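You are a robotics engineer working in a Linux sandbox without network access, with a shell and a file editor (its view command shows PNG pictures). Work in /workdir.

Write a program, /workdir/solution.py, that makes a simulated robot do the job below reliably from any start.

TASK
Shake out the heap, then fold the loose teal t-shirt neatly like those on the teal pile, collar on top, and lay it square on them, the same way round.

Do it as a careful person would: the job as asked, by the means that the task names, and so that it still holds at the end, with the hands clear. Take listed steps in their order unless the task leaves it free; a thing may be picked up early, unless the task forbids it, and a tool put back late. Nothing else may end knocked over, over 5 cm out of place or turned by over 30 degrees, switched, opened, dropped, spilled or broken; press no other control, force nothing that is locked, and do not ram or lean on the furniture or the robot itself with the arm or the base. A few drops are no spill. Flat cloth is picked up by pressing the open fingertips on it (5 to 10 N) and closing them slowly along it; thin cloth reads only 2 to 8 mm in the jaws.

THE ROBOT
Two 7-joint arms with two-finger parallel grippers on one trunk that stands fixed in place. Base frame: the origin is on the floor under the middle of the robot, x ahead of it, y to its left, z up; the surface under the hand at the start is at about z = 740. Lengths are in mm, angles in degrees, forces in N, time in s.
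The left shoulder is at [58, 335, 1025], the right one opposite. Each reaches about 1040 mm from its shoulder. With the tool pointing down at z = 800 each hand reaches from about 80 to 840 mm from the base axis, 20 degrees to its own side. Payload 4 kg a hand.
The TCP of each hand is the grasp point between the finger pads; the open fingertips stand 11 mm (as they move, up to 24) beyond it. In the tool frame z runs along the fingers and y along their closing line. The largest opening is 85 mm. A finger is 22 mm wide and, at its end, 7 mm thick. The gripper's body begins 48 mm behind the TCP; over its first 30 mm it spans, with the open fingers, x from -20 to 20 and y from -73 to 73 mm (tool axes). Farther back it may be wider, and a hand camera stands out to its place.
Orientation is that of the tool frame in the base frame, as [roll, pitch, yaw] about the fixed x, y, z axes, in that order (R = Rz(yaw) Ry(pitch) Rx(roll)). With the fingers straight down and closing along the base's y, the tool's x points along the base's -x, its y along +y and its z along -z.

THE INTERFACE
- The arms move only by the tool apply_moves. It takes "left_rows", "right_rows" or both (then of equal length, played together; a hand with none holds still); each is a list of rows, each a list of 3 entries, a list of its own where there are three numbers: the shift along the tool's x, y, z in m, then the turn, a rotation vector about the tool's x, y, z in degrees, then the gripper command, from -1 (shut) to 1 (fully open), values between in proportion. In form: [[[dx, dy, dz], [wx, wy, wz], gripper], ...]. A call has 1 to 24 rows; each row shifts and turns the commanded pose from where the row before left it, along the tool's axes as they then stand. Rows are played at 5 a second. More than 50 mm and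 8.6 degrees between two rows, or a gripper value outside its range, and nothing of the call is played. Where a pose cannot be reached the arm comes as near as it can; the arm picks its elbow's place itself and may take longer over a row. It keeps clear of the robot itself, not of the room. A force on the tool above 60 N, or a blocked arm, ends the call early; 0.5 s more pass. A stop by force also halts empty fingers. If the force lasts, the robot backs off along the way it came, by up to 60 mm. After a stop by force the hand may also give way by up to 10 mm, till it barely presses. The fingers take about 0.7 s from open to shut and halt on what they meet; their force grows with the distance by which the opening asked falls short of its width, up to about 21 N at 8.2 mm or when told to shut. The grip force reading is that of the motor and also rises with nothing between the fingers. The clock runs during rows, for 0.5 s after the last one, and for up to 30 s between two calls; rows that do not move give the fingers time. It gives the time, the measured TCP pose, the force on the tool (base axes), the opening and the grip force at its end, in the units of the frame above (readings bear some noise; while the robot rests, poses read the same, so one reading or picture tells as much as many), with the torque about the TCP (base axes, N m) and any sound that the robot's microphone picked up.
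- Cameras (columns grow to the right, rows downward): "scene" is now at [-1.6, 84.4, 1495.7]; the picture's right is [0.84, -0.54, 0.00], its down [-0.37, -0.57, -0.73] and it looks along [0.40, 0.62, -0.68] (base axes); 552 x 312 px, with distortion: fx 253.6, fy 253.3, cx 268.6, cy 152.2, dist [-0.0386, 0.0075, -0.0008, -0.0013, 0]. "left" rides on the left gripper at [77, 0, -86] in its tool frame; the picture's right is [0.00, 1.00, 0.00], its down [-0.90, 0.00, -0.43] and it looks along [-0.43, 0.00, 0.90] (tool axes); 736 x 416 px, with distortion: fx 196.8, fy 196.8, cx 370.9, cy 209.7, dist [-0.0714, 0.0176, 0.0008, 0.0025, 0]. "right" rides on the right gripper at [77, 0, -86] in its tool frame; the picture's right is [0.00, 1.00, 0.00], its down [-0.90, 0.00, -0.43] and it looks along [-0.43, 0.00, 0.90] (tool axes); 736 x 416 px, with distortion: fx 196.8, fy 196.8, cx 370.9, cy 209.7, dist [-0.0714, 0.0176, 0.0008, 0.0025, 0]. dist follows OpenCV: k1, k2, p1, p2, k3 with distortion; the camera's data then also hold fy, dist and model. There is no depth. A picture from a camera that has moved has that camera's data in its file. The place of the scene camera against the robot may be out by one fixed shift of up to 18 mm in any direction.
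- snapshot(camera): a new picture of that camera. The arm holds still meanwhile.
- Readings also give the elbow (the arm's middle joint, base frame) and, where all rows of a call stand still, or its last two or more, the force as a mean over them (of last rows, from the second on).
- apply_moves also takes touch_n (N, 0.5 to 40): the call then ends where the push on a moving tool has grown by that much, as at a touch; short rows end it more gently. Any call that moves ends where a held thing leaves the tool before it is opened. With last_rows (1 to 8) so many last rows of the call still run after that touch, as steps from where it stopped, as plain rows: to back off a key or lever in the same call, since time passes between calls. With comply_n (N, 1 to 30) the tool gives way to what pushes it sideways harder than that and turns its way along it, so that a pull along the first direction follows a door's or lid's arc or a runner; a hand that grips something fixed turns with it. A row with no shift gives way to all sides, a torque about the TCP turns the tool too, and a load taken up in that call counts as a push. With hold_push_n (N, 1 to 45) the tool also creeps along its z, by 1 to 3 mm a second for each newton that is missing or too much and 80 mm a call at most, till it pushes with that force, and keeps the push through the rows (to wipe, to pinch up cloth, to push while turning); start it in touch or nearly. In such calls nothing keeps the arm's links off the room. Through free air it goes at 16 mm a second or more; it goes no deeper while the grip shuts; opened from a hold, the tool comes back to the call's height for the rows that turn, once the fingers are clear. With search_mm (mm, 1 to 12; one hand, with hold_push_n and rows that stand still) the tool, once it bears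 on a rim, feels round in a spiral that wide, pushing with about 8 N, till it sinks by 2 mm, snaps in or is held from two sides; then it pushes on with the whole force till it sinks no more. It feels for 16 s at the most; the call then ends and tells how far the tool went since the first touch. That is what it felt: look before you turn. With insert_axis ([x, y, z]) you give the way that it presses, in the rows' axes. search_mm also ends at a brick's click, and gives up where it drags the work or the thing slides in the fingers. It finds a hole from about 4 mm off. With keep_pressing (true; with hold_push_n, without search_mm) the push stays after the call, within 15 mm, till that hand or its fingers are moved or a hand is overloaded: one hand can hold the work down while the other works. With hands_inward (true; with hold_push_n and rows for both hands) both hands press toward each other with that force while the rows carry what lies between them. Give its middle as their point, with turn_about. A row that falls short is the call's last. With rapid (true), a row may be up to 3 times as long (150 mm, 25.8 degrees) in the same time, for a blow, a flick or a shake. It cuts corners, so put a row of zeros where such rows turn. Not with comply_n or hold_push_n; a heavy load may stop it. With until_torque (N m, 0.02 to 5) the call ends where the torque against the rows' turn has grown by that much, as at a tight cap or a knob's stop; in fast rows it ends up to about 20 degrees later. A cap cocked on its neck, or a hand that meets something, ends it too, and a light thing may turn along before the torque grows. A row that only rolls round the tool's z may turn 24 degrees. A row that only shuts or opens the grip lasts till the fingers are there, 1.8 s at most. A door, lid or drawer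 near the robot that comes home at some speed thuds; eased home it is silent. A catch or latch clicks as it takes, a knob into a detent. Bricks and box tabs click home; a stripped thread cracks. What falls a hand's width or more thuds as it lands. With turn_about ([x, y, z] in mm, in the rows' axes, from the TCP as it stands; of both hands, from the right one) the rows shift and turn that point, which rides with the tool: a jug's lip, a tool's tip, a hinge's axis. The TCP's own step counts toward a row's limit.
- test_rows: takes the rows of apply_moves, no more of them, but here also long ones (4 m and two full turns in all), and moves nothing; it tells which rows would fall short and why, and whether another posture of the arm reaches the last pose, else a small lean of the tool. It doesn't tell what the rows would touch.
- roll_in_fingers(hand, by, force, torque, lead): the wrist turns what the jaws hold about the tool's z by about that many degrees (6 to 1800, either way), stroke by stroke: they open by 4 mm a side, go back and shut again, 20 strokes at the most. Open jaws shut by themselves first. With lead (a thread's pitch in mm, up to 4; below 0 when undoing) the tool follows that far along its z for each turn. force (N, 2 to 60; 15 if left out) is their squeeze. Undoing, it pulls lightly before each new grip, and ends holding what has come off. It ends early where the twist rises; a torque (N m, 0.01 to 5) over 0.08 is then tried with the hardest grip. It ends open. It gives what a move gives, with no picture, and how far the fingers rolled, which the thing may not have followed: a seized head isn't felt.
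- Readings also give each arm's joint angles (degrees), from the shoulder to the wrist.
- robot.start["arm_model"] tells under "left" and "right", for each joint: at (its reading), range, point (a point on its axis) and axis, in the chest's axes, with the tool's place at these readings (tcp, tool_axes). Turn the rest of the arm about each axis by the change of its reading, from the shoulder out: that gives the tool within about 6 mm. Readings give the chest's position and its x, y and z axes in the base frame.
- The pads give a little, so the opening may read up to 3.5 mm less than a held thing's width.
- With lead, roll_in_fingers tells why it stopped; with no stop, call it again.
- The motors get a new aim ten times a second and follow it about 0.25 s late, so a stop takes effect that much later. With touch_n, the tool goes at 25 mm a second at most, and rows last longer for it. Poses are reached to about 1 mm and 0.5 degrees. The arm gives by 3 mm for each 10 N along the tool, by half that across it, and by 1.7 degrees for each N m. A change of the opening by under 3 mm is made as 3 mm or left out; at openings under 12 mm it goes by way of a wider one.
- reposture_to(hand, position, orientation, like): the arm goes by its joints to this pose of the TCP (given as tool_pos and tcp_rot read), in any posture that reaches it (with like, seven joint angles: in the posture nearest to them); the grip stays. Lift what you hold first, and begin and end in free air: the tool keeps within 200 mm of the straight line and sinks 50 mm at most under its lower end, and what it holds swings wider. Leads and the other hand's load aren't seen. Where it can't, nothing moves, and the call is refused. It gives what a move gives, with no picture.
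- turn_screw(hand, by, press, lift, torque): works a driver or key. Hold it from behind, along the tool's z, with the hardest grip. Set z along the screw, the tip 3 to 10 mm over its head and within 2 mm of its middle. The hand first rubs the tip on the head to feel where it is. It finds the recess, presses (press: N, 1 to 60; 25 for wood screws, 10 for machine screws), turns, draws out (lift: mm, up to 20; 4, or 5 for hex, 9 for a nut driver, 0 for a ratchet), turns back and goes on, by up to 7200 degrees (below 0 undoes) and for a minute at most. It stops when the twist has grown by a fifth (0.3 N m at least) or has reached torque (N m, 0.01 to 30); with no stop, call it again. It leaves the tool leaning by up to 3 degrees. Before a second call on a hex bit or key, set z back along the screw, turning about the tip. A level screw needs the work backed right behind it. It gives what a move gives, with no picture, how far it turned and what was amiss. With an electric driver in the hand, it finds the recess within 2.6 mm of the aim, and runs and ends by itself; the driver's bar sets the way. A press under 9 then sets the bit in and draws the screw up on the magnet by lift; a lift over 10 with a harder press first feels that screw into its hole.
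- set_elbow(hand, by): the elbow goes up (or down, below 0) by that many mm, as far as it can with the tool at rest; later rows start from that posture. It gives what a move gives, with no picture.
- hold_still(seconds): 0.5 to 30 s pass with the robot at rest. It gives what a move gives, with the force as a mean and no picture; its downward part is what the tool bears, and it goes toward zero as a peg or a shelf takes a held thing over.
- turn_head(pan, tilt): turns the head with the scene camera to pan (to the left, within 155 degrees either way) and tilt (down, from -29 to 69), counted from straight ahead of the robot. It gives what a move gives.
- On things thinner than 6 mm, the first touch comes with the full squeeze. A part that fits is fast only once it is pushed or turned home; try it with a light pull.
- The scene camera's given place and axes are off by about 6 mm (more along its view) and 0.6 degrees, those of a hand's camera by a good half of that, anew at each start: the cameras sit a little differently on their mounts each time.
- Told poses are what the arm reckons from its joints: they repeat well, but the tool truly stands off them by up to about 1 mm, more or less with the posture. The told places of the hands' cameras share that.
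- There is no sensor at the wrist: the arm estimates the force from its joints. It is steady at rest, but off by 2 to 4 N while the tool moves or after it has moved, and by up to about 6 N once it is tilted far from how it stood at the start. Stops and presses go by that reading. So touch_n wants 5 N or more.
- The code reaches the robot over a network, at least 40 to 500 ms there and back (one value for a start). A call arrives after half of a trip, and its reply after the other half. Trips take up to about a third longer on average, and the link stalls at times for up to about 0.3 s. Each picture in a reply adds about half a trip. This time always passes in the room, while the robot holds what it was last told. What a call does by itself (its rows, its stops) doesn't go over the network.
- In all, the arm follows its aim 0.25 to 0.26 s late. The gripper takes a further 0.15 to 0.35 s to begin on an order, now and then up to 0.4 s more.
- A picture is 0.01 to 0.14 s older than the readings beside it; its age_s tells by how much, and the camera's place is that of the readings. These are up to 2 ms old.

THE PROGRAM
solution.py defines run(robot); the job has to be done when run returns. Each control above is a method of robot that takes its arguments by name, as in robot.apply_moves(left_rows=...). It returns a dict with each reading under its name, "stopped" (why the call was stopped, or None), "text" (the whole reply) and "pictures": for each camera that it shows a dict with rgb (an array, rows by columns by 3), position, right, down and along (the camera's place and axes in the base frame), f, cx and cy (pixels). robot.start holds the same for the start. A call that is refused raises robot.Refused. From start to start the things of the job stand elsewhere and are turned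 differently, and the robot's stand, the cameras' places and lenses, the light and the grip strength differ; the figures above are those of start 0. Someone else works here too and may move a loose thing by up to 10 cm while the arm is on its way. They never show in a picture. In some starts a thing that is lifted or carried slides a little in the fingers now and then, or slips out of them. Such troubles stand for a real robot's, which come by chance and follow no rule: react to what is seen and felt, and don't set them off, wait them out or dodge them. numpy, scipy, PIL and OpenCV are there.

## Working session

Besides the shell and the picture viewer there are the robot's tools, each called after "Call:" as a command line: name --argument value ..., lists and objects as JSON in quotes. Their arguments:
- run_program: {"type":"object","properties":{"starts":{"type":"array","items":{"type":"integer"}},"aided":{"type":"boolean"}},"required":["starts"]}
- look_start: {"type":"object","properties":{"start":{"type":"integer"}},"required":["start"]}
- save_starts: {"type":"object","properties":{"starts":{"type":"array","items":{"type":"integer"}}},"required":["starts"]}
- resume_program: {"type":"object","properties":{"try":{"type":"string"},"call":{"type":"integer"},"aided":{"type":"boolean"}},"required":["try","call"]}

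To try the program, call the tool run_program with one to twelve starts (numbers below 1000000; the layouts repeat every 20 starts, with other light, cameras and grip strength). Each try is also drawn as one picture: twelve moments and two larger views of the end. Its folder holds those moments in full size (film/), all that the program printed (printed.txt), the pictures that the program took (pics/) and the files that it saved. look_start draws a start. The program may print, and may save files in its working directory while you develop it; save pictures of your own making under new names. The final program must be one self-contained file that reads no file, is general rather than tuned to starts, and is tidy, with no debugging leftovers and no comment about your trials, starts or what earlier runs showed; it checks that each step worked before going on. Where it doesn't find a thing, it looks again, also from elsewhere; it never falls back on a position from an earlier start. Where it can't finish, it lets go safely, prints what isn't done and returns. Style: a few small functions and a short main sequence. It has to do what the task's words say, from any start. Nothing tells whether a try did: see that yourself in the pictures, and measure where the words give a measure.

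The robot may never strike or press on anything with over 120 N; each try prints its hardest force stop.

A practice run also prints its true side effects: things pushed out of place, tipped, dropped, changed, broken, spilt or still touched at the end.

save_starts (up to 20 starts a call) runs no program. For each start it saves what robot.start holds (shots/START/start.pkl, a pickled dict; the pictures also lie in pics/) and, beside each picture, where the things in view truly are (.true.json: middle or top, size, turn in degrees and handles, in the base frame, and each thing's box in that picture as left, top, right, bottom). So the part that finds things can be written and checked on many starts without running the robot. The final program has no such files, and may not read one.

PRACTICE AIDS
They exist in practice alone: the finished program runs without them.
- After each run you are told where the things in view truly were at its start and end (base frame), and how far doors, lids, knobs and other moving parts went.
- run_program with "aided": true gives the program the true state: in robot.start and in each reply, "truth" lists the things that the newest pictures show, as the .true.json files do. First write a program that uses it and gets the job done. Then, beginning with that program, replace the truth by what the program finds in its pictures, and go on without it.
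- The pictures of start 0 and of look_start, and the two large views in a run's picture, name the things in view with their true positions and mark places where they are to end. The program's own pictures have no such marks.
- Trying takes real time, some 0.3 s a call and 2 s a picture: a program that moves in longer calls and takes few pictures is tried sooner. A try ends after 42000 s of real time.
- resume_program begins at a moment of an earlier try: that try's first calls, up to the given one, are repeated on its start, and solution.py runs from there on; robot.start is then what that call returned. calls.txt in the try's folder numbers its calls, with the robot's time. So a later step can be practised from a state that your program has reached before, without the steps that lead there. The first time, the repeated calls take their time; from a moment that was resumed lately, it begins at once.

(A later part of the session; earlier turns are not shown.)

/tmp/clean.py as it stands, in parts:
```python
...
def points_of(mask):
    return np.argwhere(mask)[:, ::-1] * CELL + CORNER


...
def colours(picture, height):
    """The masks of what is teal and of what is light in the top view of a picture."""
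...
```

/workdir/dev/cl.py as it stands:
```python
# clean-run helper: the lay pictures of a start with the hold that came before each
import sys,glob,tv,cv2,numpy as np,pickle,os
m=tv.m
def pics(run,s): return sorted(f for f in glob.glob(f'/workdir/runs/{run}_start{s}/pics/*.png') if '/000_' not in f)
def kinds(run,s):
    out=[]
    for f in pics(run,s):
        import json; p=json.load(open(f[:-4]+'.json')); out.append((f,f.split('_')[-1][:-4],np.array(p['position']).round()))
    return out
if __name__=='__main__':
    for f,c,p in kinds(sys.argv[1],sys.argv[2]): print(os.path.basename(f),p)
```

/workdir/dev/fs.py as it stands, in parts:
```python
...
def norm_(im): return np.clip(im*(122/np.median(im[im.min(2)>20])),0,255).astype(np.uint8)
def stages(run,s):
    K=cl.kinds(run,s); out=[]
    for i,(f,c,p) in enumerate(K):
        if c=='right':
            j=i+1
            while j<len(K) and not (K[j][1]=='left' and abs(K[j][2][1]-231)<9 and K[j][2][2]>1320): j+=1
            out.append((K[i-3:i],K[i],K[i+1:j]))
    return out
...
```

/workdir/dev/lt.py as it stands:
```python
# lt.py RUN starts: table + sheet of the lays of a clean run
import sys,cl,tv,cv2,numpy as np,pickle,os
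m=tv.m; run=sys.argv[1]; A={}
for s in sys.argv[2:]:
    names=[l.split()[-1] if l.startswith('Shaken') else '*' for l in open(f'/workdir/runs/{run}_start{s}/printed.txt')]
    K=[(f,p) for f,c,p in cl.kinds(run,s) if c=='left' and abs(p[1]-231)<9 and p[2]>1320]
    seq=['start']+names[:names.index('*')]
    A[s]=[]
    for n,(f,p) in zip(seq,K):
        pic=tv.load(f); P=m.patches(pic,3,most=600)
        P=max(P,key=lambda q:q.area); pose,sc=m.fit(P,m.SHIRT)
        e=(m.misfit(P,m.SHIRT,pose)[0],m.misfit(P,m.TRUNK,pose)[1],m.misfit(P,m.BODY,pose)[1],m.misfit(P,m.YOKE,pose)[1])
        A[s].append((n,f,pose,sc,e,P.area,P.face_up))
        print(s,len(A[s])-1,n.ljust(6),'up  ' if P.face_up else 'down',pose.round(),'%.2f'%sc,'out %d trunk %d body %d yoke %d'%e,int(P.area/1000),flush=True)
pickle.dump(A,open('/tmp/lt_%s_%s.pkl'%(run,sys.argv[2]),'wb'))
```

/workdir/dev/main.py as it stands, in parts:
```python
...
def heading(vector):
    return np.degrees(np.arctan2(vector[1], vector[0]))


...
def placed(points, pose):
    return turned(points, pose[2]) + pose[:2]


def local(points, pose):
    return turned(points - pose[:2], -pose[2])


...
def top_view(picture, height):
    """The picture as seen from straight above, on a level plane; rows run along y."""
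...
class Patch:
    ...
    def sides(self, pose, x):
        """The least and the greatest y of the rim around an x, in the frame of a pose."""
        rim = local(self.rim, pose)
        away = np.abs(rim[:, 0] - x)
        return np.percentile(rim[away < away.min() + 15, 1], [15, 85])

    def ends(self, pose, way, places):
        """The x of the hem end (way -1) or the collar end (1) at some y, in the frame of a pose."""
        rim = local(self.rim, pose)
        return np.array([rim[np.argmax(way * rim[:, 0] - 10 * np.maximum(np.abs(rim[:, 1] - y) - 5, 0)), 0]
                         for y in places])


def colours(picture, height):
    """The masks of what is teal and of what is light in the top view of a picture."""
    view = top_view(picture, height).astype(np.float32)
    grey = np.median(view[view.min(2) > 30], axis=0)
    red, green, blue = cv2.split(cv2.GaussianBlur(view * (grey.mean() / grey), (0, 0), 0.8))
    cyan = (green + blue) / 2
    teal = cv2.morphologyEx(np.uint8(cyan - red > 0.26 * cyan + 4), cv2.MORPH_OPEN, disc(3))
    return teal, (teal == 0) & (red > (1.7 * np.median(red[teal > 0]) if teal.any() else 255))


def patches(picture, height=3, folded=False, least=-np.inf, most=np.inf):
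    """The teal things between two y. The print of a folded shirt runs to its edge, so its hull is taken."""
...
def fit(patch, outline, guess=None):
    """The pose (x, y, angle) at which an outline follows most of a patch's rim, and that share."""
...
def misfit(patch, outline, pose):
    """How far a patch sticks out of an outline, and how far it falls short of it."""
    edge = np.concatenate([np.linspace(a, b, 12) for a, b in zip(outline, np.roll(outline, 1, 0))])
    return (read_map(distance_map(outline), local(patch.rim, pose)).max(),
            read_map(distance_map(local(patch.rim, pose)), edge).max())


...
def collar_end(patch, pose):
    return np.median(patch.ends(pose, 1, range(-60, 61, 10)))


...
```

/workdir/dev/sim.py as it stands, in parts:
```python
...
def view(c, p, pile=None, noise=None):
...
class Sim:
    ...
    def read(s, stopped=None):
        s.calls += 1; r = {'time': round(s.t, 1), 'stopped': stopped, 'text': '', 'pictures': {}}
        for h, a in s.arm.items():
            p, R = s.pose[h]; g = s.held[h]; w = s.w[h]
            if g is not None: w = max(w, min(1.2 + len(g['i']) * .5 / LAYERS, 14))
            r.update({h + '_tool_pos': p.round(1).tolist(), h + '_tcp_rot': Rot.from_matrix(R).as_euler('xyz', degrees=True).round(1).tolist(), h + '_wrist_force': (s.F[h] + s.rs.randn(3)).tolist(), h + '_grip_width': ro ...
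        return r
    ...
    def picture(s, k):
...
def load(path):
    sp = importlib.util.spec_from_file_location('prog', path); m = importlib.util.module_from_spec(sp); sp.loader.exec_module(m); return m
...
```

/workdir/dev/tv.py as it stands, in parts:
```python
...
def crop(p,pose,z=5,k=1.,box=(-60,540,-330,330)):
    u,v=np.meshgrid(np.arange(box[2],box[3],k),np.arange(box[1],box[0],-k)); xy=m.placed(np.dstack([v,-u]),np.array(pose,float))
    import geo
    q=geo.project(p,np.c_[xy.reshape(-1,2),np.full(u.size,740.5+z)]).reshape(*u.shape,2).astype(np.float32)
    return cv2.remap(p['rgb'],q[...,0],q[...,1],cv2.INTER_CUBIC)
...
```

```bash
cd /workdir/dev; python - <<'E'
s=open('main.py').read()
old=s[s.index("    view = top_view(picture, height).astype(np.float32)\n    grey"):s.index("    cyan = (green + blue) / 2")]
new='''    view = cv2.GaussianBlur(top_view(picture, height).astype(np.float32), (0, 0), 0.8)
    seen = view[view.min(2) > 30]
    red, green, blue = cv2.split(view / np.median(seen / seen.mean(1, keepdims=True), axis=0))
'''
s=s.replace(old,new)
s=s.replace('"""The masks of what is teal and of what is light in the top view of a picture."""','"""The masks of what is teal and of what is light in the top view of a picture; its commonest hue is grey."""')
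open('main.py','w').write(s)
E
grep -n -A10 "^def colours" main.py; mkdir -p /tmp/old; cp /tmp/lt_018* /tmp/old/
(python lt.py 018 84 85 86 87 88 89 > /tmp/l1.txt &  python lt.py 018 90 91 92 93 94 95 > /tmp/l2.txt; wait); cat /tmp/l1.txt /tmp/l2.txt | grep -E ' (side|top|hem) '
```

```text
305:def colours(picture, height):
306-    """The masks of what is teal and of what is light in the top view of a picture; its commonest hue is grey."""
307-    view = cv2.GaussianBlur(top_view(picture, height).astype(np.float32), (0, 0), 0.8)
308-    seen = view[view.min(2) > 30]
309-    red, green, blue = cv2.split(view / np.median(seen / seen.mean(1, keepdims=True), axis=0))
310-    cyan = (green + blue) / 2
311-    teal = cv2.morphologyEx(np.uint8(cyan - red > 0.26 * cyan + 4), cv2.MORPH_OPEN, disc(3))
312-    return teal, (teal == 0) & (red > (1.7 * np.median(red[teal > 0]) if teal.any() else 255))
313-
314-
315-def patches(picture, height=3, folded=False, least=-np.inf, most=np.inf):
84 5 top    down [751. 192. 176.] 0.64 out 17 trunk 8 body 93 yoke 93 151
84 6 side   down [534. -18.  84.] 0.72 out 7 trunk 29 body 12 yoke 8 168
84 7 hem    up   [318. 185.   6.] 0.65 out 10 trunk 14 body 21 yoke 21 164
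84 8 side   down [504.  23.  79.] 0.53 out 25 trunk 11 body 47 yoke 47 157
84 9 hem    up   [342. 193.  -0.] 0.76 out 18 trunk 11 body 28 yoke 28 173
84 10 side   down [525.  -6.  87.] 0.71 out 10 trunk 4 body 47 yoke 47 167
84 11 top    down [ 735.  204. -180.] 0.64 out 14 trunk -2 body 104 yoke 104 146
84 12 side   down [532. -33.  80.] 0.65 out 12 trunk 59 body 43 yoke 2 163
84 13 top    down [750. 192. 176.] 0.66 out 14 trunk 4 body 87 yoke 87 153
84 14 side   down [535. -21.  84.] 0.72 out 11 trunk 41 body 36 yoke 4 168
84 15 hem    up   [318. 184.   6.] 0.64 out 15 trunk 17 body 44 yoke 44 164
84 16 side   down [531. -27.  85.] 0.66 out 12 trunk 19 body 27 yoke 27 168
84 17 hem    up   [314. 187.   4.] 0.61 out 11 trunk 14 body 37 yoke 37 167
84 18 side   down [526. -17.  87.] 0.76 out 17 trunk 8 body 2 yoke 2 178
85 5 top    down [ 760.  188. -180.] 0.71 out 18 trunk 16 body 26 yoke 26 171
85 6 side   down [542.  -7.  88.] 0.59 out 8 trunk 16 body 20 yoke 20 163
85 7 hem    up   [351. 189.  -1.] 0.74 out 13 trunk 4 body 21 yoke 21 171
85 8 side   down [542. -20.  85.] 0.60 out 11 trunk 29 body 14 yoke 12 164
86 5 hem    up   [307. 169.  12.] 0.38 out 16 trunk 61 body 107 yoke 107 136
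86 6 top    down [771. 181. 174.] 0.60 out 21 trunk 2 body 98 yoke 98 148
86 7 side   down [543. -17.  82.] 0.62 out 14 trunk 22 body 18 yoke 18 166
86 8 hem    down [334. 197.   2.] 0.50 out 7 trunk 22 body 41 yoke 41 153
86 9 hem    down [311. 213.  -7.] 0.41 out 14 trunk 37 body 56 yoke 56 148
86 10 top    up   [ 772.  194. -179.] 0.76 out 17 trunk 4 body -2 yoke -2 181
86 11 side   down [487. -33.  78.] 0.46 out 22 trunk 89 body 73 yoke 6 159
86 12 top    down [753. 182. 178.] 0.66 out 17 trunk 5 body 96 yoke 96 151
86 13 side   down [541.  -9.  86.] 0.84 out 12 trunk 12 body 10 yoke 2 174
87 4 top    down [827. 455. 174.] 0.32 out 28 trunk 174 body 265 yoke 265 69
87 7 top    up   [734. 190. 177.] 0.59 out 7 trunk 6 body 118 yoke 118 137
87 8 side   up   [535. -13.  86.] 0.66 out 6 trunk 4 body 20 yoke 20 164
87 9 hem    up   [341. 186.  -0.] 0.68 out 11 trunk 10 body 24 yoke 24 163
87 10 side   down [539. -29.  89.] 0.50 out 13 trunk 36 body 32 yoke 19 156
87 11 hem    up   [345. 194.  -0.] 0.69 out 10 trunk 8 body 45 yoke 45 162
87 12 side   down [538.   1.  90.] 0.44 out 8 trunk 34 body 68 yoke 68 144
87 13 top    down [ 737.  214. -176.] 0.59 out 7 trunk 4 body 120 yoke 120 132
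87 14 side   down [536. -19.  86.] 0.62 out 14 trunk 37 body 33 yoke 4 166
87 15 hem    up   [314. 182.  10.] 0.61 out 11 trunk 20 body 82 yoke 82 158
87 16 side   down [528. -16.  86.] 0.86 out 12 trunk 12 body 8 yoke 8 175
88 5 top    down [ 738.  234. -174.] 0.62 out 16 trunk 12 body 61 yoke 61 154
88 6 side   down [524. -15.  83.] 0.67 out 7 trunk 23 body 22 yoke 4 165
88 7 hem    up   [322. 202.   2.] 0.56 out 6 trunk 17 body 38 yoke 38 158
88 8 side   down [516. -11.  84.] 0.61 out 23 trunk 10 body 30 yoke 30 160
88 9 hem    up   [331. 187.  -0.] 0.68 out 6 trunk 23 body 10 yoke 10 165
88 10 top    down [ 735.  199. -180.] 0.62 out 15 trunk 6 body 115 yoke 115 143
88 11 side   down [520. -27.  83.] 0.63 out 16 trunk 56 body 44 yoke 4 161
88 12 top    down [746. 194. 178.] 0.62 out 12 trunk 8 body 86 yoke 86 149
88 13 side   down [532. -23.  87.] 0.60 out 16 trunk 35 body 34 yoke 4 161
88 14 hem    up   [325. 195.   0.] 0.65 out 6 trunk 22 body 28 yoke 28 162
88 15 top    down [ 735.  204. -180.] 0.58 out 11 trunk 6 body 147 yoke 147 130
88 16 side   down [521. -36.  83.] 0.56 out 12 trunk 57 body 48 yoke 2 158
88 17 hem    up   [305. 169.  13.] 0.45 out 10 trunk 39 body 103 yoke 103 146
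88 18 top    down [764. 183. 167.] 0.54 out 14 trunk 23 body 47 yoke 47 158
88 19 top    down [ 376. -139.   11.] 0.40 out 11 trunk 240 body 222 yoke 185 70
88 21 hem    up   [322. 189.  -4.] 0.79 out 8 trunk 18 body 26 yoke 26 168
88 22 side   down [ 703.  233. -170.] 0.46 out 14 trunk 8 body 152 yoke 152 117
88 24 hem    down [504.  -7.  86.] 0.54 out 10 trunk 22 body 21 yoke 21 160
88 25 side   down [ 736.  189. -180.] 0.64 out 5 trunk 8 body 98 yoke 98 142
88 26 top    down [523. -21.  84.] 0.67 out 10 trunk 23 body 11 yoke 11 167
88 27 side   down [526. -30.  84.] 0.44 out 12 trunk 110 body 152 yoke 152 120
89 5 top    down [751. 198. 180.] 0.69 out 11 trunk 6 body 76 yoke 76 156
89 6 side   down [538. -21.  83.] 0.75 out 10 trunk 15 body 12 yoke 2 170
89 7 hem    up   [333. 185.   0.] 0.71 out 11 trunk 19 body 17 yoke 17 174
89 8 top    down [ 743.  193. -180.] 0.60 out 19 trunk -2 body 93 yoke 93 150
89 9 side   down [525.  -6.  87.] 0.65 out 17 trunk 12 body 23 yoke 23 163
89 10 hem    down [342. 185.   3.] 0.70 out 14 trunk 12 body 31 yoke 31 167
89 11 side   down [524. -27.  91.] 0.62 out 10 trunk 32 body 29 yoke 29 161
89 12 top    down [ 747.  183. -180.] 0.69 out 8 trunk 5 body 42 yoke 42 163
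89 13 side   down [525.  21.  92.] 0.51 out 53 trunk 6 body 64 yoke 64 147
89 14 hem    up   [336. 193.  -2.] 0.74 out 13 trunk 6 body 13 yoke 13 170
89 15 side   down [537. -33.  82.] 0.68 out 14 trunk 22 body 22 yoke 6 169
89 16 hem    up   [331. 193.   0.] 0.59 out 15 trunk 18 body 45 yoke 45 159
89 17 top    down [ 752.  211. -180.] 0.59 out 12 trunk 4 body 140 yoke 140 130
89 18 side   down [536. -11.  82.] 0.60 out 13 trunk 15 body 25 yoke 25 165
89 19 top    down [738. 173. 175.] 0.64 out 17 trunk 4 body 92 yoke 92 152
89 20 side   down [534. -20.  86.] 0.79 out 9 trunk 4 body 7 yoke 7 171
90 4 top    down [ 772.  188. -180.] 0.70 out 20 trunk 6 body 16 yoke 16 174
90 5 side   down [547.   3.  84.] 0.82 out 14 trunk 2 body 2 yoke 2 180
91 10 top    down [ 752.  187. -180.] 0.55 out 12 trunk 7 body 115 yoke 115 140
91 11 side   down [532. -14.  82.] 0.81 out 8 trunk 11 body 7 yoke 2 172
92 5 top    down [749. 179. 178.] 0.64 out 24 trunk 8 body 70 yoke 70 162
92 6 side   down [543.  -2.  88.] 0.83 out 17 trunk 2 body -4 yoke -4 181
92 7 hem    up   [339. 179.  -1.] 0.70 out 10 trunk 19 body 33 yoke 33 165
92 8 top    down [ 775.  218. -178.] 0.56 out 27 trunk 2 body 92 yoke 92 150
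92 9 side   down [541.  -5.  84.] 0.86 out 11 trunk 2 body -2 yoke -2 178
92 10 hem    up   [335. 190.  -2.] 0.76 out 14 trunk 14 body 8 yoke 6 168
92 11 side   down [541. -33.  88.] 0.51 out 18 trunk 36 body 33 yoke 33 161
92 12 top    down [759. 191. 179.] 0.58 out 21 trunk 4 body 109 yoke 109 149
92 13 side   down [529.  -8.  85.] 0.75 out 18 trunk 13 body 8 yoke 2 175
92 14 hem    up   [329. 185.  -4.] 0.59 out 16 trunk 14 body 19 yoke 19 172
92 15 side   down [530. -25.  82.] 0.70 out 19 trunk 18 body 14 yoke 6 176
92 16 hem    up   [321. 184.   2.] 0.74 out 12 trunk 11 body 39 yoke 39 166
92 17 side   down [531. -19.  88.] 0.73 out 14 trunk 34 body 17 yoke 8 171
92 18 top    down [756. 187. 179.] 0.62 out 18 trunk 4 body 76 yoke 76 156
92 19 side   down [537.  -9.  87.] 0.84 out 16 trunk 8 body 4 yoke 4 177
92 20 hem    up   [333. 188.   0.] 0.80 out 12 trunk 8 body 20 yoke 20 169
92 21 side   down [532. -26.  84.] 0.70 out 22 trunk 26 body 18 yoke 8 173
92 22 hem    up   [314. 177.   8.] 0.57 out 8 trunk 14 body 52 yoke 52 156
92 23 side   down [525. -22.  85.] 0.70 out 14 trunk 51 body 31 yoke 8 168
92 24 top    down [765. 181. 176.] 0.63 out 20 trunk 2 body 90 yoke 90 155
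92 25 side   down [533. -10.  84.] 0.83 out 17 trunk 2 body -2 yoke -2 181
92 26 hem    up   [327. 179.   4.] 0.55 out 16 trunk 26 body 36 yoke 36 159
92 27 top    down [765. 191. 178.] 0.53 out 28 trunk 2 body 90 yoke 90 152
92 28 side   down [539.  -4.  88.] 0.78 out 17 trunk 5 body 6 yoke 6 175
93 5 top    down [ 734.  243. -172.] 0.59 out 10 trunk 5 body 49 yoke 49 157
93 6 hem    up   [351. 196.  -4.] 0.76 out 13 trunk 15 body 16 yoke 16 171
93 7 side   down [526. -19.  86.] 0.78 out 12 trunk 25 body 2 yoke 2 175
94 5 top    down [ 748.  223. -176.] 0.62 out 23 trunk 7 body 48 yoke 48 166
94 6 side   down [541. -11.  84.] 0.79 out 14 trunk 5 body 4 yoke -2 177
95 6 top    down [740. 179. 174.] 0.62 out 18 trunk 2 body 113 yoke 113 144
95 7 side   down [541.  -9.  84.] 0.72 out 10 trunk 20 body 17 yoke 4 171
```

```bash
cd /workdir/dev
cat > ms.py <<'E'
# ms.py RUN s.. : measures of every attempt with the present main.py
import sys,cl,tv,cv2,numpy as np,os,fs,pickle
m=tv.m; run=sys.argv[1]; OUT={}
for s in sys.argv[2:]:
  for n,(pre,r,post) in enumerate(fs.stages(run,s)):
    if len(pre)<3 or any(k[1]!='left' or k[2][2]<1320 for k in pre): continue
    P=[max(m.patches(tv.load(k[0]),z,most=560),key=lambda q:q.area) for k,z in zip(pre,(3,5,5))]
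    pose=m.fit(P[0],m.SHIRT)[0]; patch=P[2]
    t='%s.%d lay o%d t%d b%d y%d'%(s,n,m.misfit(P[0],m.SHIRT,pose)[0],*(m.misfit(P[0],o,pose)[1] for o in (m.TRUNK,m.BODY,m.YOKE)))
    hem,chest=(m.placed((x,patch.sides(pose,x).mean()),pose) for x in (60,380)); ps=np.array([*hem,m.heading(chest-hem)])
    ps[:2]=m.placed((m.collar_end(patch,ps)-m.COLLAR,0),ps)
    rim=m.local(patch.rim,ps); top=rim[rim[:,0]>m.COLLAR-4]
    t+=' | strip out %d w %d %d %d hem %s turn %.0f col %.0f'%(m.misfit(patch,m.STRIP,ps)[0],*(np.ptp(patch.sides(ps,x)) for x in (60,230,380)),patch.ends(ps,-1,(-74,0,74)).round(),ps[2]-pose[2],(top[:,1].min()+top[:,1].max())/2)
    c=post[0]
    if c[1]=='left' and c[2][2]<1200:
        pk=min(m.patches(tv.load(c[0]),12,True,most=400),key=lambda p:abs(p.centre[1]-70)); pp=m.fit(pk,m.PACKET,np.array([*pk.centre,ps[2]]))[0]
        t+=' | packet out %d size %s turn %.0f ends %s'%(m.misfit(pk,m.PACKET,pp)[0],np.ptp(m.local(pk.rim,pp),axis=0).round(),pp[2]-ps[2],pk.ends(pp,1,(-66,76)).round())
        t+=' n%d'%sum(k[1]=='left' and 1100<k[2][2]<1200 and k[2][1]<150 for k in post)
    print(t,flush=True)
E
(python ms.py 018 $(seq 84 95) > /tmp/l1.txt & python ms.py 017 72 73 74 75 77 78 79 82 83 > /tmp/l2.txt; wait); cat /tmp/l1.txt /tmp/l2.txt; ls ../runs/016_start66/pics | tail -32 | grep png | tr '\n' ' '; cat pk.py
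```

```text
84.0 lay o17 t8 b2 y2 | strip out 18 w 197 197 190 hem [-14.  -8. -11.] turn 2 col -13 | packet out 14 size [250. 205.] turn 1 ends [120. 115.] n3
85.0 lay o11 t29 b14 y12 | strip out 18 w 207 214 216 hem [15. 14.  3.] turn -2 col 14 | packet out 27 size [246. 232.] turn -2 ends [109. 121.] n2
85.1 lay o14 t8 b2 y2 | strip out 10 w 205 199 183 hem [-6. -3. -9.] turn 0 col 2 | packet out 14 size [251. 211.] turn -1 ends [117. 116.] n2
86.0 lay o12 t12 b10 y2 | strip out 12 w 203 210 205 hem [-3. -4. -9.] turn -0 col 1 | packet out 21 size [251. 225.] turn -0 ends [116. 117.] n2
87.0 lay o12 t12 b8 y8 | strip out 4 w 197 200 196 hem [-1.  4. -3.] turn -0 col 9 | packet out 14 size [252. 209.] turn -2 ends [117. 115.] n2
88.0 lay o10 t23 b11 y11 | strip out 10 w 163 202 208 hem [12. 18. 14.] turn 2 col -22 | packet out 8 size [250. 210.] turn -4 ends [111.  99.] n2
89.0 lay o9 t4 b7 y7 | strip out 12 w 207 200 182 hem [-9.  1.  4.] turn 4 col -8 | packet out 16 size [250. 204.] turn -1 ends [121. 102.] n2
90.0 lay o14 t2 b2 y2 | strip out 14 w 203 199 185 hem [-4. -0. -4.] turn 1 col 8 | packet out 19 size [255. 214.] turn 0 ends [114. 124.] n2
91.0 lay o8 t11 b7 y2 | strip out 10 w 182 193 189 hem [ 13.   2. -10.] turn -0 col -6 | packet out 6 size [241. 203.] turn 4 ends [116. 106.] n3
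92.0 lay o17 t5 b6 y6 | strip out 12 w 195 210 204 hem [ -8.  -5. -11.] turn -1 col 0 | packet out 22 size [259. 220.] turn -1 ends [125. 123.] n2
93.0 lay o12 t25 b2 y2 | strip out 14 w 194 190 179 hem [ -2.  -3. -13.] turn -1 col 7 | packet out 6 size [240. 201.] turn -2 ends [114. 111.] n2
94.0 lay o14 t5 b4 y-2 | strip out 16 w 223 219 205 hem [ -3.  -3. -12.] turn 0 col -2 | packet out 32 size [265. 240.] turn 3 ends [127. 134.] n1
94.1 lay o14 t6 b-4 y-4 | strip out 16 w 196 206 201 hem [-16.  -9. -14.] turn 2 col -9 | packet out 22 size [260. 214.] turn 0 ends [130. 120.] n3
95.0 lay o10 t20 b17 y4 | strip out 8 w 202 200 213 hem [13. 13.  1.] turn 0 col 12 | packet out 16 size [252. 217.] turn -0 ends [114. 123.] n2
72.0 lay o11 t18 b6 y2 | strip out 10 w 193 214 209 hem [  6.   3. -10.] turn -1 col 11 | packet out 24 size [242. 222.] turn 0 ends [112. 114.] n2
73.0 lay o9 t10 b-2 y-2 | strip out 12 w 194 202 201 hem [-12.  -7.  -7.] turn 1 col 5 | packet out 10 size [247. 209.] turn -1 ends [114. 114.] n2
74.0 lay o21 t28 b26 y4 | strip out 18 w 184 225 208 hem [25. 25. 17.] turn -2 col 13 | packet out 45 size [248. 247.] turn 13 ends [117. 109.] n2
75.0 lay o12 t15 b12 y12 | strip out 12 w 210 218 210 hem [-6.  4. -1.] turn 2 col 7 | packet out 26 size [247. 230.] turn -1 ends [115. 113.] n2
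77.0 lay o8 t14 b12 y7 | strip out 10 w 184 213 206 hem [24. 12.  0.] turn -1 col -5 | packet out 16 size [244. 218.] turn 1 ends [114. 106.] n2
78.0 lay o10 t31 b30 y-2 | strip out 6 w 179 208 201 hem [28. 18.  6.] turn -0 col -8 | packet out 8 size [236. 206.] turn -2 ends [106. 103.] n2
79.0 lay o11 t2 b2 y-2 | strip out 8 w 206 211 205 hem [-4. -4. -7.] turn 0 col 6 | packet out 21 size [244. 224.] turn 0 ends [113. 112.] n2
82.0 lay o10 t43 b21 y4 | strip out 8 w 173 208 218 hem [24.  9.  6.] turn -0 col -11 | packet out 20 size [237. 225.] turn 3 ends [114. 103.] n2
83.0 lay o10 t11 b6 y6 | strip out 12 w 200 213 209 hem [ 2.  5. -6.] turn -1 col 11 | packet out 22 size [240. 224.] turn 1 ends [110. 113.] n2
133_left.png 136_left.png 144_left.png 145_scene.png 147_left.png 158_left.png 159_right.png 164_scene.png 167_scene.png 169_scene.png 172_left.png 174_left.png 181_left.png 183_left.png 185_left.png 187_left.png # pk.py RUN idx,idx.. starts : pictures taken after the last packet view (idx counted from there)
import sys,glob,re,cv2,numpy as np,tv
run=sys.argv[1]; R=[]
for s in sys.argv[3:]:
    last=[e for e in tv.lays(run,s) if e[1]=='packet'][-1][2]
    F=sorted(glob.glob(f'/workdir/runs/{run}_start{s}/pics/*.png')); k=[i for i,f in enumerate(F) if f.split('/')[-1][:3]==last.split('/')[-1][:3]][0]
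    for j in map(int,sys.argv[2].split(',')):
        if k+j>=len(F): continue
        f=F[k+j]; im=cv2.imread(f)
        im=cv2.resize(im[110:240,150:320],(380,290)) if 'scene' in f else cv2.resize(im[20:384,130:606],(380,290))
        im=np.clip(im*(115/np.median(im)),0,255).astype(np.uint8); cv2.putText(im,s+' '+f.split('/')[-1][:-4],(3,14),0,.5,(0,255,255)); R.append(im)
R+=[R[0]*0]*(-len(R)%5); cv2.imwrite('/tmp/a.jpg',np.vstack([np.hstack(R[i:i+5]) for i in range(0,len(R),5)]))
```

```bash
cd /workdir/dev; grep -n -i -B3 -A8 "peek\|camera='right'" x1_r016.py main_r016.py | grep -v "^--" | head -70; cat > rp.py <<'E'
import sys,cl,tv,cv2,numpy as np,fs,json
m=tv.m; R=[]
for a in sys.argv[1:]:
    run,s=a.split(':'); K=cl.kinds(run,s)
    i=[k for k,e in enumerate(K) if e[1]=='left' and e[2][2]<1000][-1]
    c0=[e for e in K[:i] if e[1]=='left' and e[2][2]>1100][-1]
    pk=min(m.patches(tv.load(c0[0]),12,True,most=215),key=lambda p:abs(p.centre[1]-70)); pose=m.fit(pk,m.PACKET,np.array([*pk.centre,86]))[0]
    for e in [c0]+[e for e in K[i:i+2] if e[1]!='scene']:
        pic=tv.load(e[0]); im=fs.norm_(tv.crop(pic,pose,5,1.2,(-130,170,-150,150)))
        x,y=m.local(m.points_of(m.colours(pic,5)[0]),pose).T
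        if e is not c0:
            for px,py in zip(x,y):
                if 30<px<140 and abs(py)<140: im[int((170-px)/1.2),int((150-py)/1.2)]=255,0,0
        cv2.rectangle(im,(int((150-104)/1.2),int((170-118)/1.2)),(int((150+104)/1.2),int((170-68)/1.2)),(255,255,0))
        cv2.putText(im,a+' '+e[1],(3,14),0,.5,(255,255,0)); R.append(im)
R+=[R[0]*0]*(-len(R)%6); cv2.imwrite('/tmp/a.jpg',np.vstack([np.hstack(R[i:i+6]) for i in range(0,len(R),6)])[...,::-1],[1,92])
E
python rp.py 016:60 016:62 016:63 016:66 016:68 016:69 015:48 015:49 015:50 015:51 015:52 015:54
```

```text
main_r016.py-677-
main_r016.py-678-def follow_collar(arms, pose, near_side):
main_r016.py-679-    """The pose of the strip as the right camera shows its collar end, while the hands hold its hem."""
main_r016.py:680:    for patch in patches(arms.robot.snapshot(camera='right')['pictures']['right'], 6):
main_r016.py-681-        shift = np.array([collar_end(patch, pose) - COLLAR, patch.sides(pose, 400)[1] - near_side])
main_r016.py-682-        note('collar', patch, pose, STRIP, z=6, along=shift[0], across=shift[1], width=np.ptp(patch.sides(pose, 400)))
main_r016.py-683-        if norm(shift) < 60:
main_r016.py-684-            return np.array([*placed(shift, pose), pose[2]])
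main_r016.py-685-    return pose
main_r016.py-686-
main_r016.py-687-
main_r016.py-688-def fold_half(arms, patch, pose):
main_r016.py-736-
main_r016.py-737-    first, last = behind(0, 40), behind(1, 35)
main_r016.py-738-    arms.reach({'left': [shifted(first, up=140), shifted(first, up=48)]})
main_r016.py:739:    if side < 0: peek('left')
main_r016.py-740-    if arms.move({'left': [first]}, step=30, touch_n=14):
main_r016.py-741-        arms.reach({'left': [behind(0, 10)] + [behind(part) for part in np.linspace(0, 1, int(span / 22) + 2)]}, step=30)
main_r016.py-742-        arms.reach({'left': [last]}, step=49)
main_r016.py-743-    arms.reach({'left': [shifted(arms.aim['left'], up=140)]}, step=49)
main_r016.py-744-
main_r016.py-745-
main_r016.py-746-def move_pile(arms, pose, goal, height):
main_r016.py-747-    """Slides the pile, which stands so high, to a goal; gives its pose there, or None if it cannot be made out."""
main_r016.py-808-    patch, pose = find_packet(arms, packet, pile) or (None, None)
main_r016.py-809-    if not patch or not pinch_layers(arms, pinch_in_turn, pose, 1, [patch.ends(pose, 1, places).mean()] * 2, places, 47, 8, 4.25):
main_r016.py-810-        return False
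main_r016.py:811:    peek('left', 'right')
main_r016.py-812-    held = local(arms.tips()[:, :2], pose) + [(0, -STRETCH), (0, STRETCH)]
main_r016.py-813-    hang, span = held[:, 0].mean() - local(patch.rim, pose)[:, 0].min(), norm(held[0] - held[1])
main_r016.py-814-    lift = [laid_out(held - (hang * (1 - np.cos(a)), 0), pose, 25 + hang * np.sin(a)) for a in np.radians([20, 45, 70, 90])]
main_r016.py-815-    if carry(arms, lift, step=45) and lay_on_pile(arms, pile, hang, span, due):
main_r016.py-816-        let_go(arms, HANDS, turned((1, 0), pile[2]))
main_r016.py-817-        return True
main_r016.py-818-    carry(arms, [arms.tips() * (1, 1, 0) + (0, 0, 400), *(bar(560, 40, -40, height, span) for height in (400, 40))])
main_r016.py-819-    let_go(arms)
main_r016.py-901-    return 358, 358, 40, 9
main_r016.py-902-
main_r016.py-903-
main_r016.py:904:def peek(*cameras):
main_r016.py-905-    pass
main_r016.py-906-
main_r016.py-907-
main_r016.py-908-def note(*things, **named):
main_r016.py-909-    passTraceback (most recent call last):
  File "/workdir/dev/rp.py", line 7, in <module>
    pk=min(m.patches(tv.load(c0[0]),12,True,most=215),key=lambda p:abs(p.centre[1]-70)); pose=m.fit(pk,m.PACKET,np.array([*pk.centre,86]))[0]
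ValueError: min() iterable argument is empty
```

View /tmp/a.jpg

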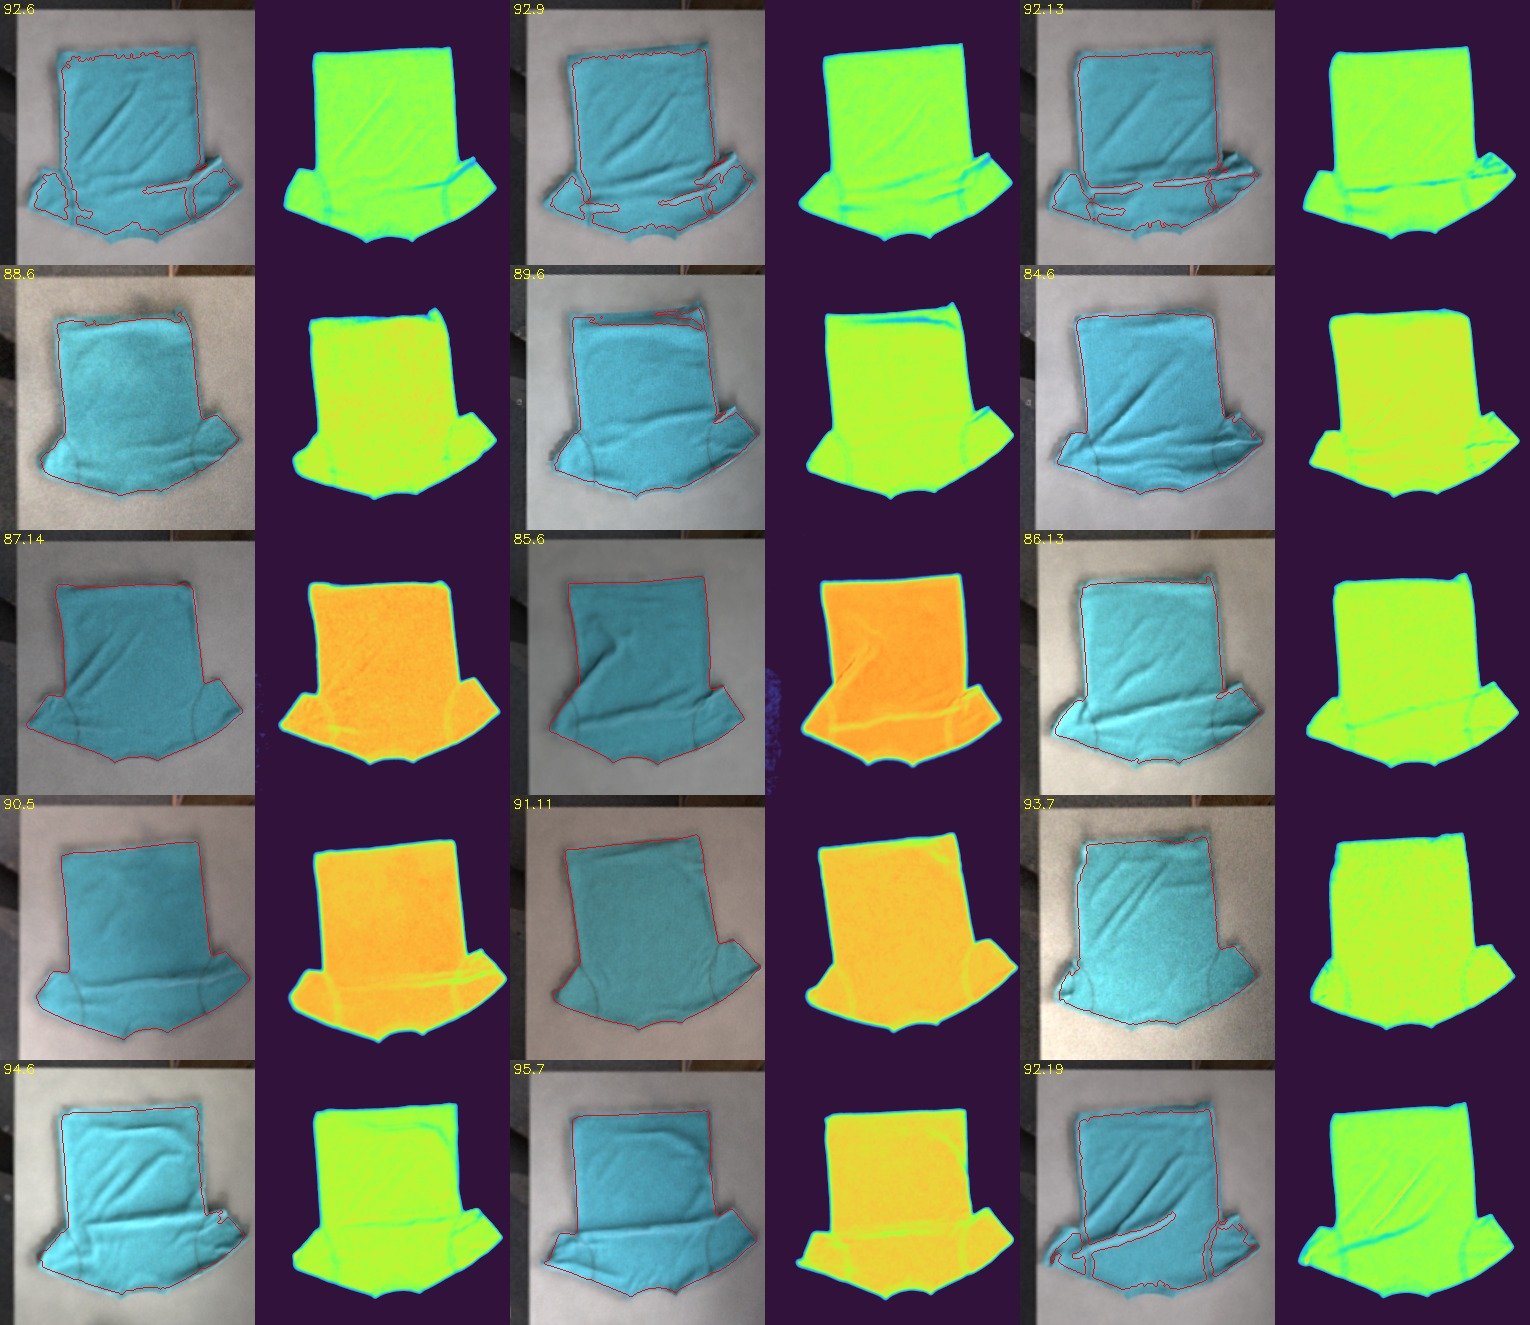

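```bash
cd /workdir/dev; sed -i "s/if e\[1\]=='left' and e\[2\]\[2\]<1000\]/if e[1]=='left' and e[2][2]<1000 and e[2][1]<200]/" rp.py; python rp.py 016:60 016:62 016:63 016:66 016:68 016:69 015:48 015:49 015:50 015:51 015:52 015:54
```

```text
Traceback (most recent call last):
  File "/workdir/dev/rp.py", line 7, in <module>
    pk=min(m.patches(tv.load(c0[0]),12,True,most=215),key=lambda p:abs(p.centre[1]-70)); pose=m.fit(pk,m.PACKET,np.array([*pk.centre,86]))[0]
ValueError: min() iterable argument is empty
```

View /tmp/a.jpg

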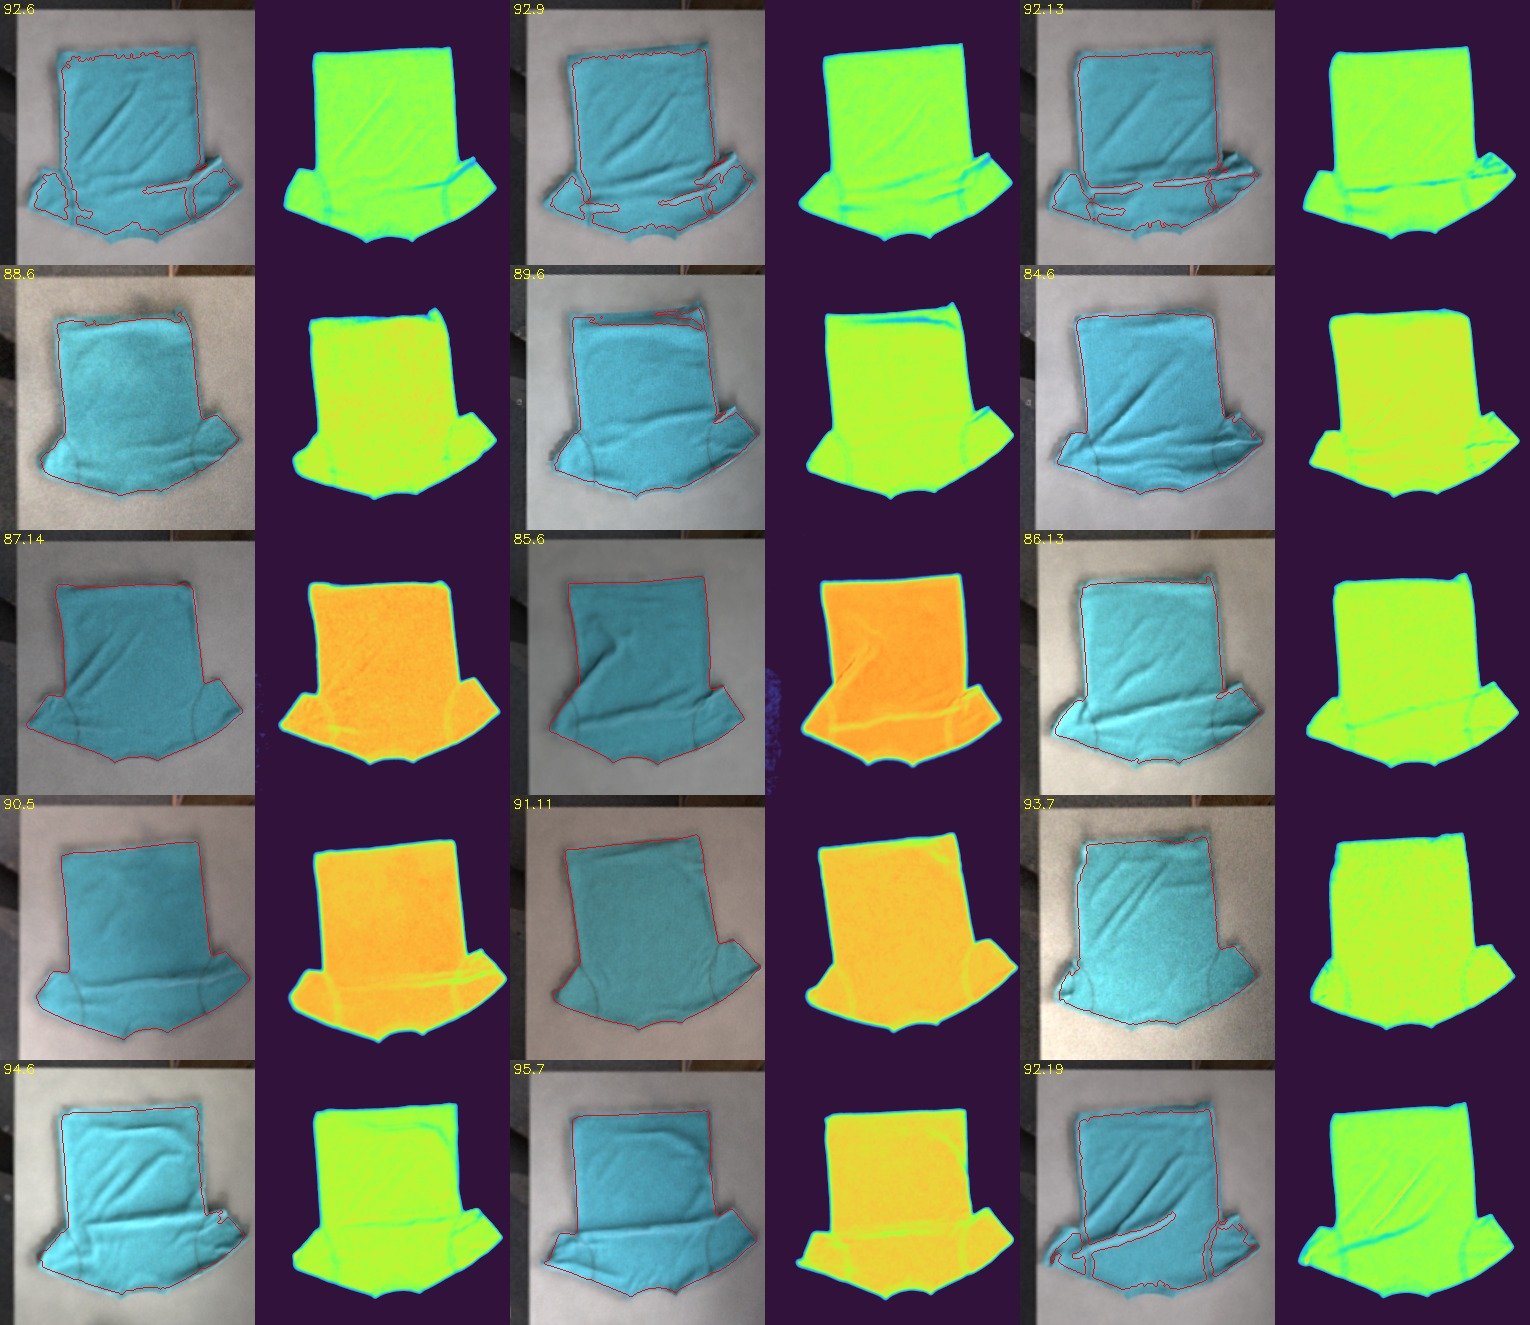

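```bash
cd /workdir/dev; rm /tmp/a.jpg; python - <<'E'
s=open('rp.py').read()
s=s.replace("    pk=min(","    if not m.patches(tv.load(c0[0]),12,True,most=215): print('skip',a,c0,K[i]); continue\n    pk=min(")
open('rp.py','w').write(s)
E
python rp.py 016:60 016:62 016:63 016:66 016:68 016:69 015:48 015:49 015:50 015:51 015:52 015:54; ls -la /tmp/a.jpg; python cl.py 016 66 | tail -16;  python cl.py 015 48 | tail -16
```

```text
skip 016:60 ('/workdir/runs/016_start60/pics/171_left.png', 'left', array([ 550.,  350., 1160.])) ('/workdir/runs/016_start60/pics/173_left.png', 'left', array([421., 132., 890.]))
skip 016:62 ('/workdir/runs/016_start62/pics/161_left.png', 'left', array([ 550.,  353., 1160.])) ('/workdir/runs/016_start62/pics/163_left.png', 'left', array([418., 138., 890.]))
skip 016:63 ('/workdir/runs/016_start63/pics/225_left.png', 'left', array([ 553.,  360., 1161.])) ('/workdir/runs/016_start63/pics/227_left.png', 'left', array([468., 130., 890.]))
skip 016:66 ('/workdir/runs/016_start66/pics/172_left.png', 'left', array([ 551.,  357., 1162.])) ('/workdir/runs/016_start66/pics/174_left.png', 'left', array([434., 135., 891.]))
skip 016:68 ('/workdir/runs/016_start68/pics/194_left.png', 'left', array([ 518.,  356., 1151.])) ('/workdir/runs/016_start68/pics/196_left.png', 'left', array([506., 128., 890.]))
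skip 016:69 ('/workdir/runs/016_start69/pics/212_left.png', 'left', array([ 514.,  360., 1150.])) ('/workdir/runs/016_start69/pics/214_left.png', 'left', array([453., 126., 889.]))
-rw-r--r-- 1 agent agent 274426 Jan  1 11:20 /tmp/a.jpg
133_left.png [ 611.   65. 1165.]
136_left.png [ 538.  751. 1173.]
144_left.png [ 564.  356. 1165.]
145_scene.png [  34.   29. 1487.]
147_left.png [ 607.   65. 1168.]
158_left.png [722. 129. 874.]
159_right.png [536. 157. 902.]
164_scene.png [  34.   29. 1487.]
167_scene.png [  34.   29. 1487.]
169_scene.png [  34.   29. 1487.]
172_left.png [ 551.  357. 1162.]
174_left.png [434. 135. 891.]
181_left.png [ 536.  756. 1170.]
183_left.png [ 535.  517. 1344.]
185_left.png [ 489.  669. 1294.]
187_left.png [ 581.  304. 1344.]
134_left.png [ 551.  230. 1341.]
142_right.png [ 516.  -88. 1041.]
147_left.png [ 613.   58. 1166.]
149_left.png [ 542.  805. 1176.]
158_left.png [ 531.  338. 1154.]
159_scene.png [  34.   29. 1487.]
161_left.png [ 604.   42. 1165.]
172_left.png [726. 116. 872.]
173_right.png [536. 143. 902.]
175_left.png [ 728.   76. 1004.]
176_right.png [ 549.   55. 1027.]
177_scene.png [  34.   29. 1487.]
181_scene.png [  34.   29. 1487.]
184_scene.png [  34.   29. 1487.]
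187_left.png [ 521.  332. 1152.]
196_left.png [ 543.  806. 1176.]
```

```bash
cd /workdir/dev; sed -i "s/and e\[2\]\[1\]<200\]/and e[2][0]>620 and e[2][1]<200]/; s/K\[i:i+2\] if e\[1\]!='scene'/K[i:i+(4 if run=='015' else 2)] if e[1]=='right'/" rp.py; grep -n "peek" main_r015.py; sed -n '/held = local(arms.tips()\[:, :2\], pose)$/,+8p' main_r015.py | tail -14; python rp.py 015:48 015:49 015:50 015:51 015:52 015:54 016:60 016:62 016:63 016:66 016:68 016:69 
```

```text
806:    peek('left', 'right')
810:    carry(arms, lift[:2], step=45); peek('left', 'right', 'scene'); lift = lift[2:]
890:def peek(*cameras):
    held = local(arms.tips()[:, :2], pose)
    drag = (placed((COLLAR, 0), pose)[1] - (MIDDLE - 22)) / np.sin(np.radians(pose[2]))
    pose = np.array([*placed((-drag, 0), pose), pose[2]])
    carry(arms, [laid_out(held - (22, 0), pose, 25)], step=30)
    starts, goals = arms.tips(), np.c_[[HEM_GOAL] * 2, places - places.mean()]
    carry(arms, arc(starts, laid_out(goals, pose, 26), .9)[:4], step=45)
    pose = follow_collar(arms, pose, near_side)
    done = carry(arms, arc(starts, laid_out(goals, pose, 26), .9)[4:], step=45)
    let_go(arms, HANDS, turned((1, 0), pose[2]))
```

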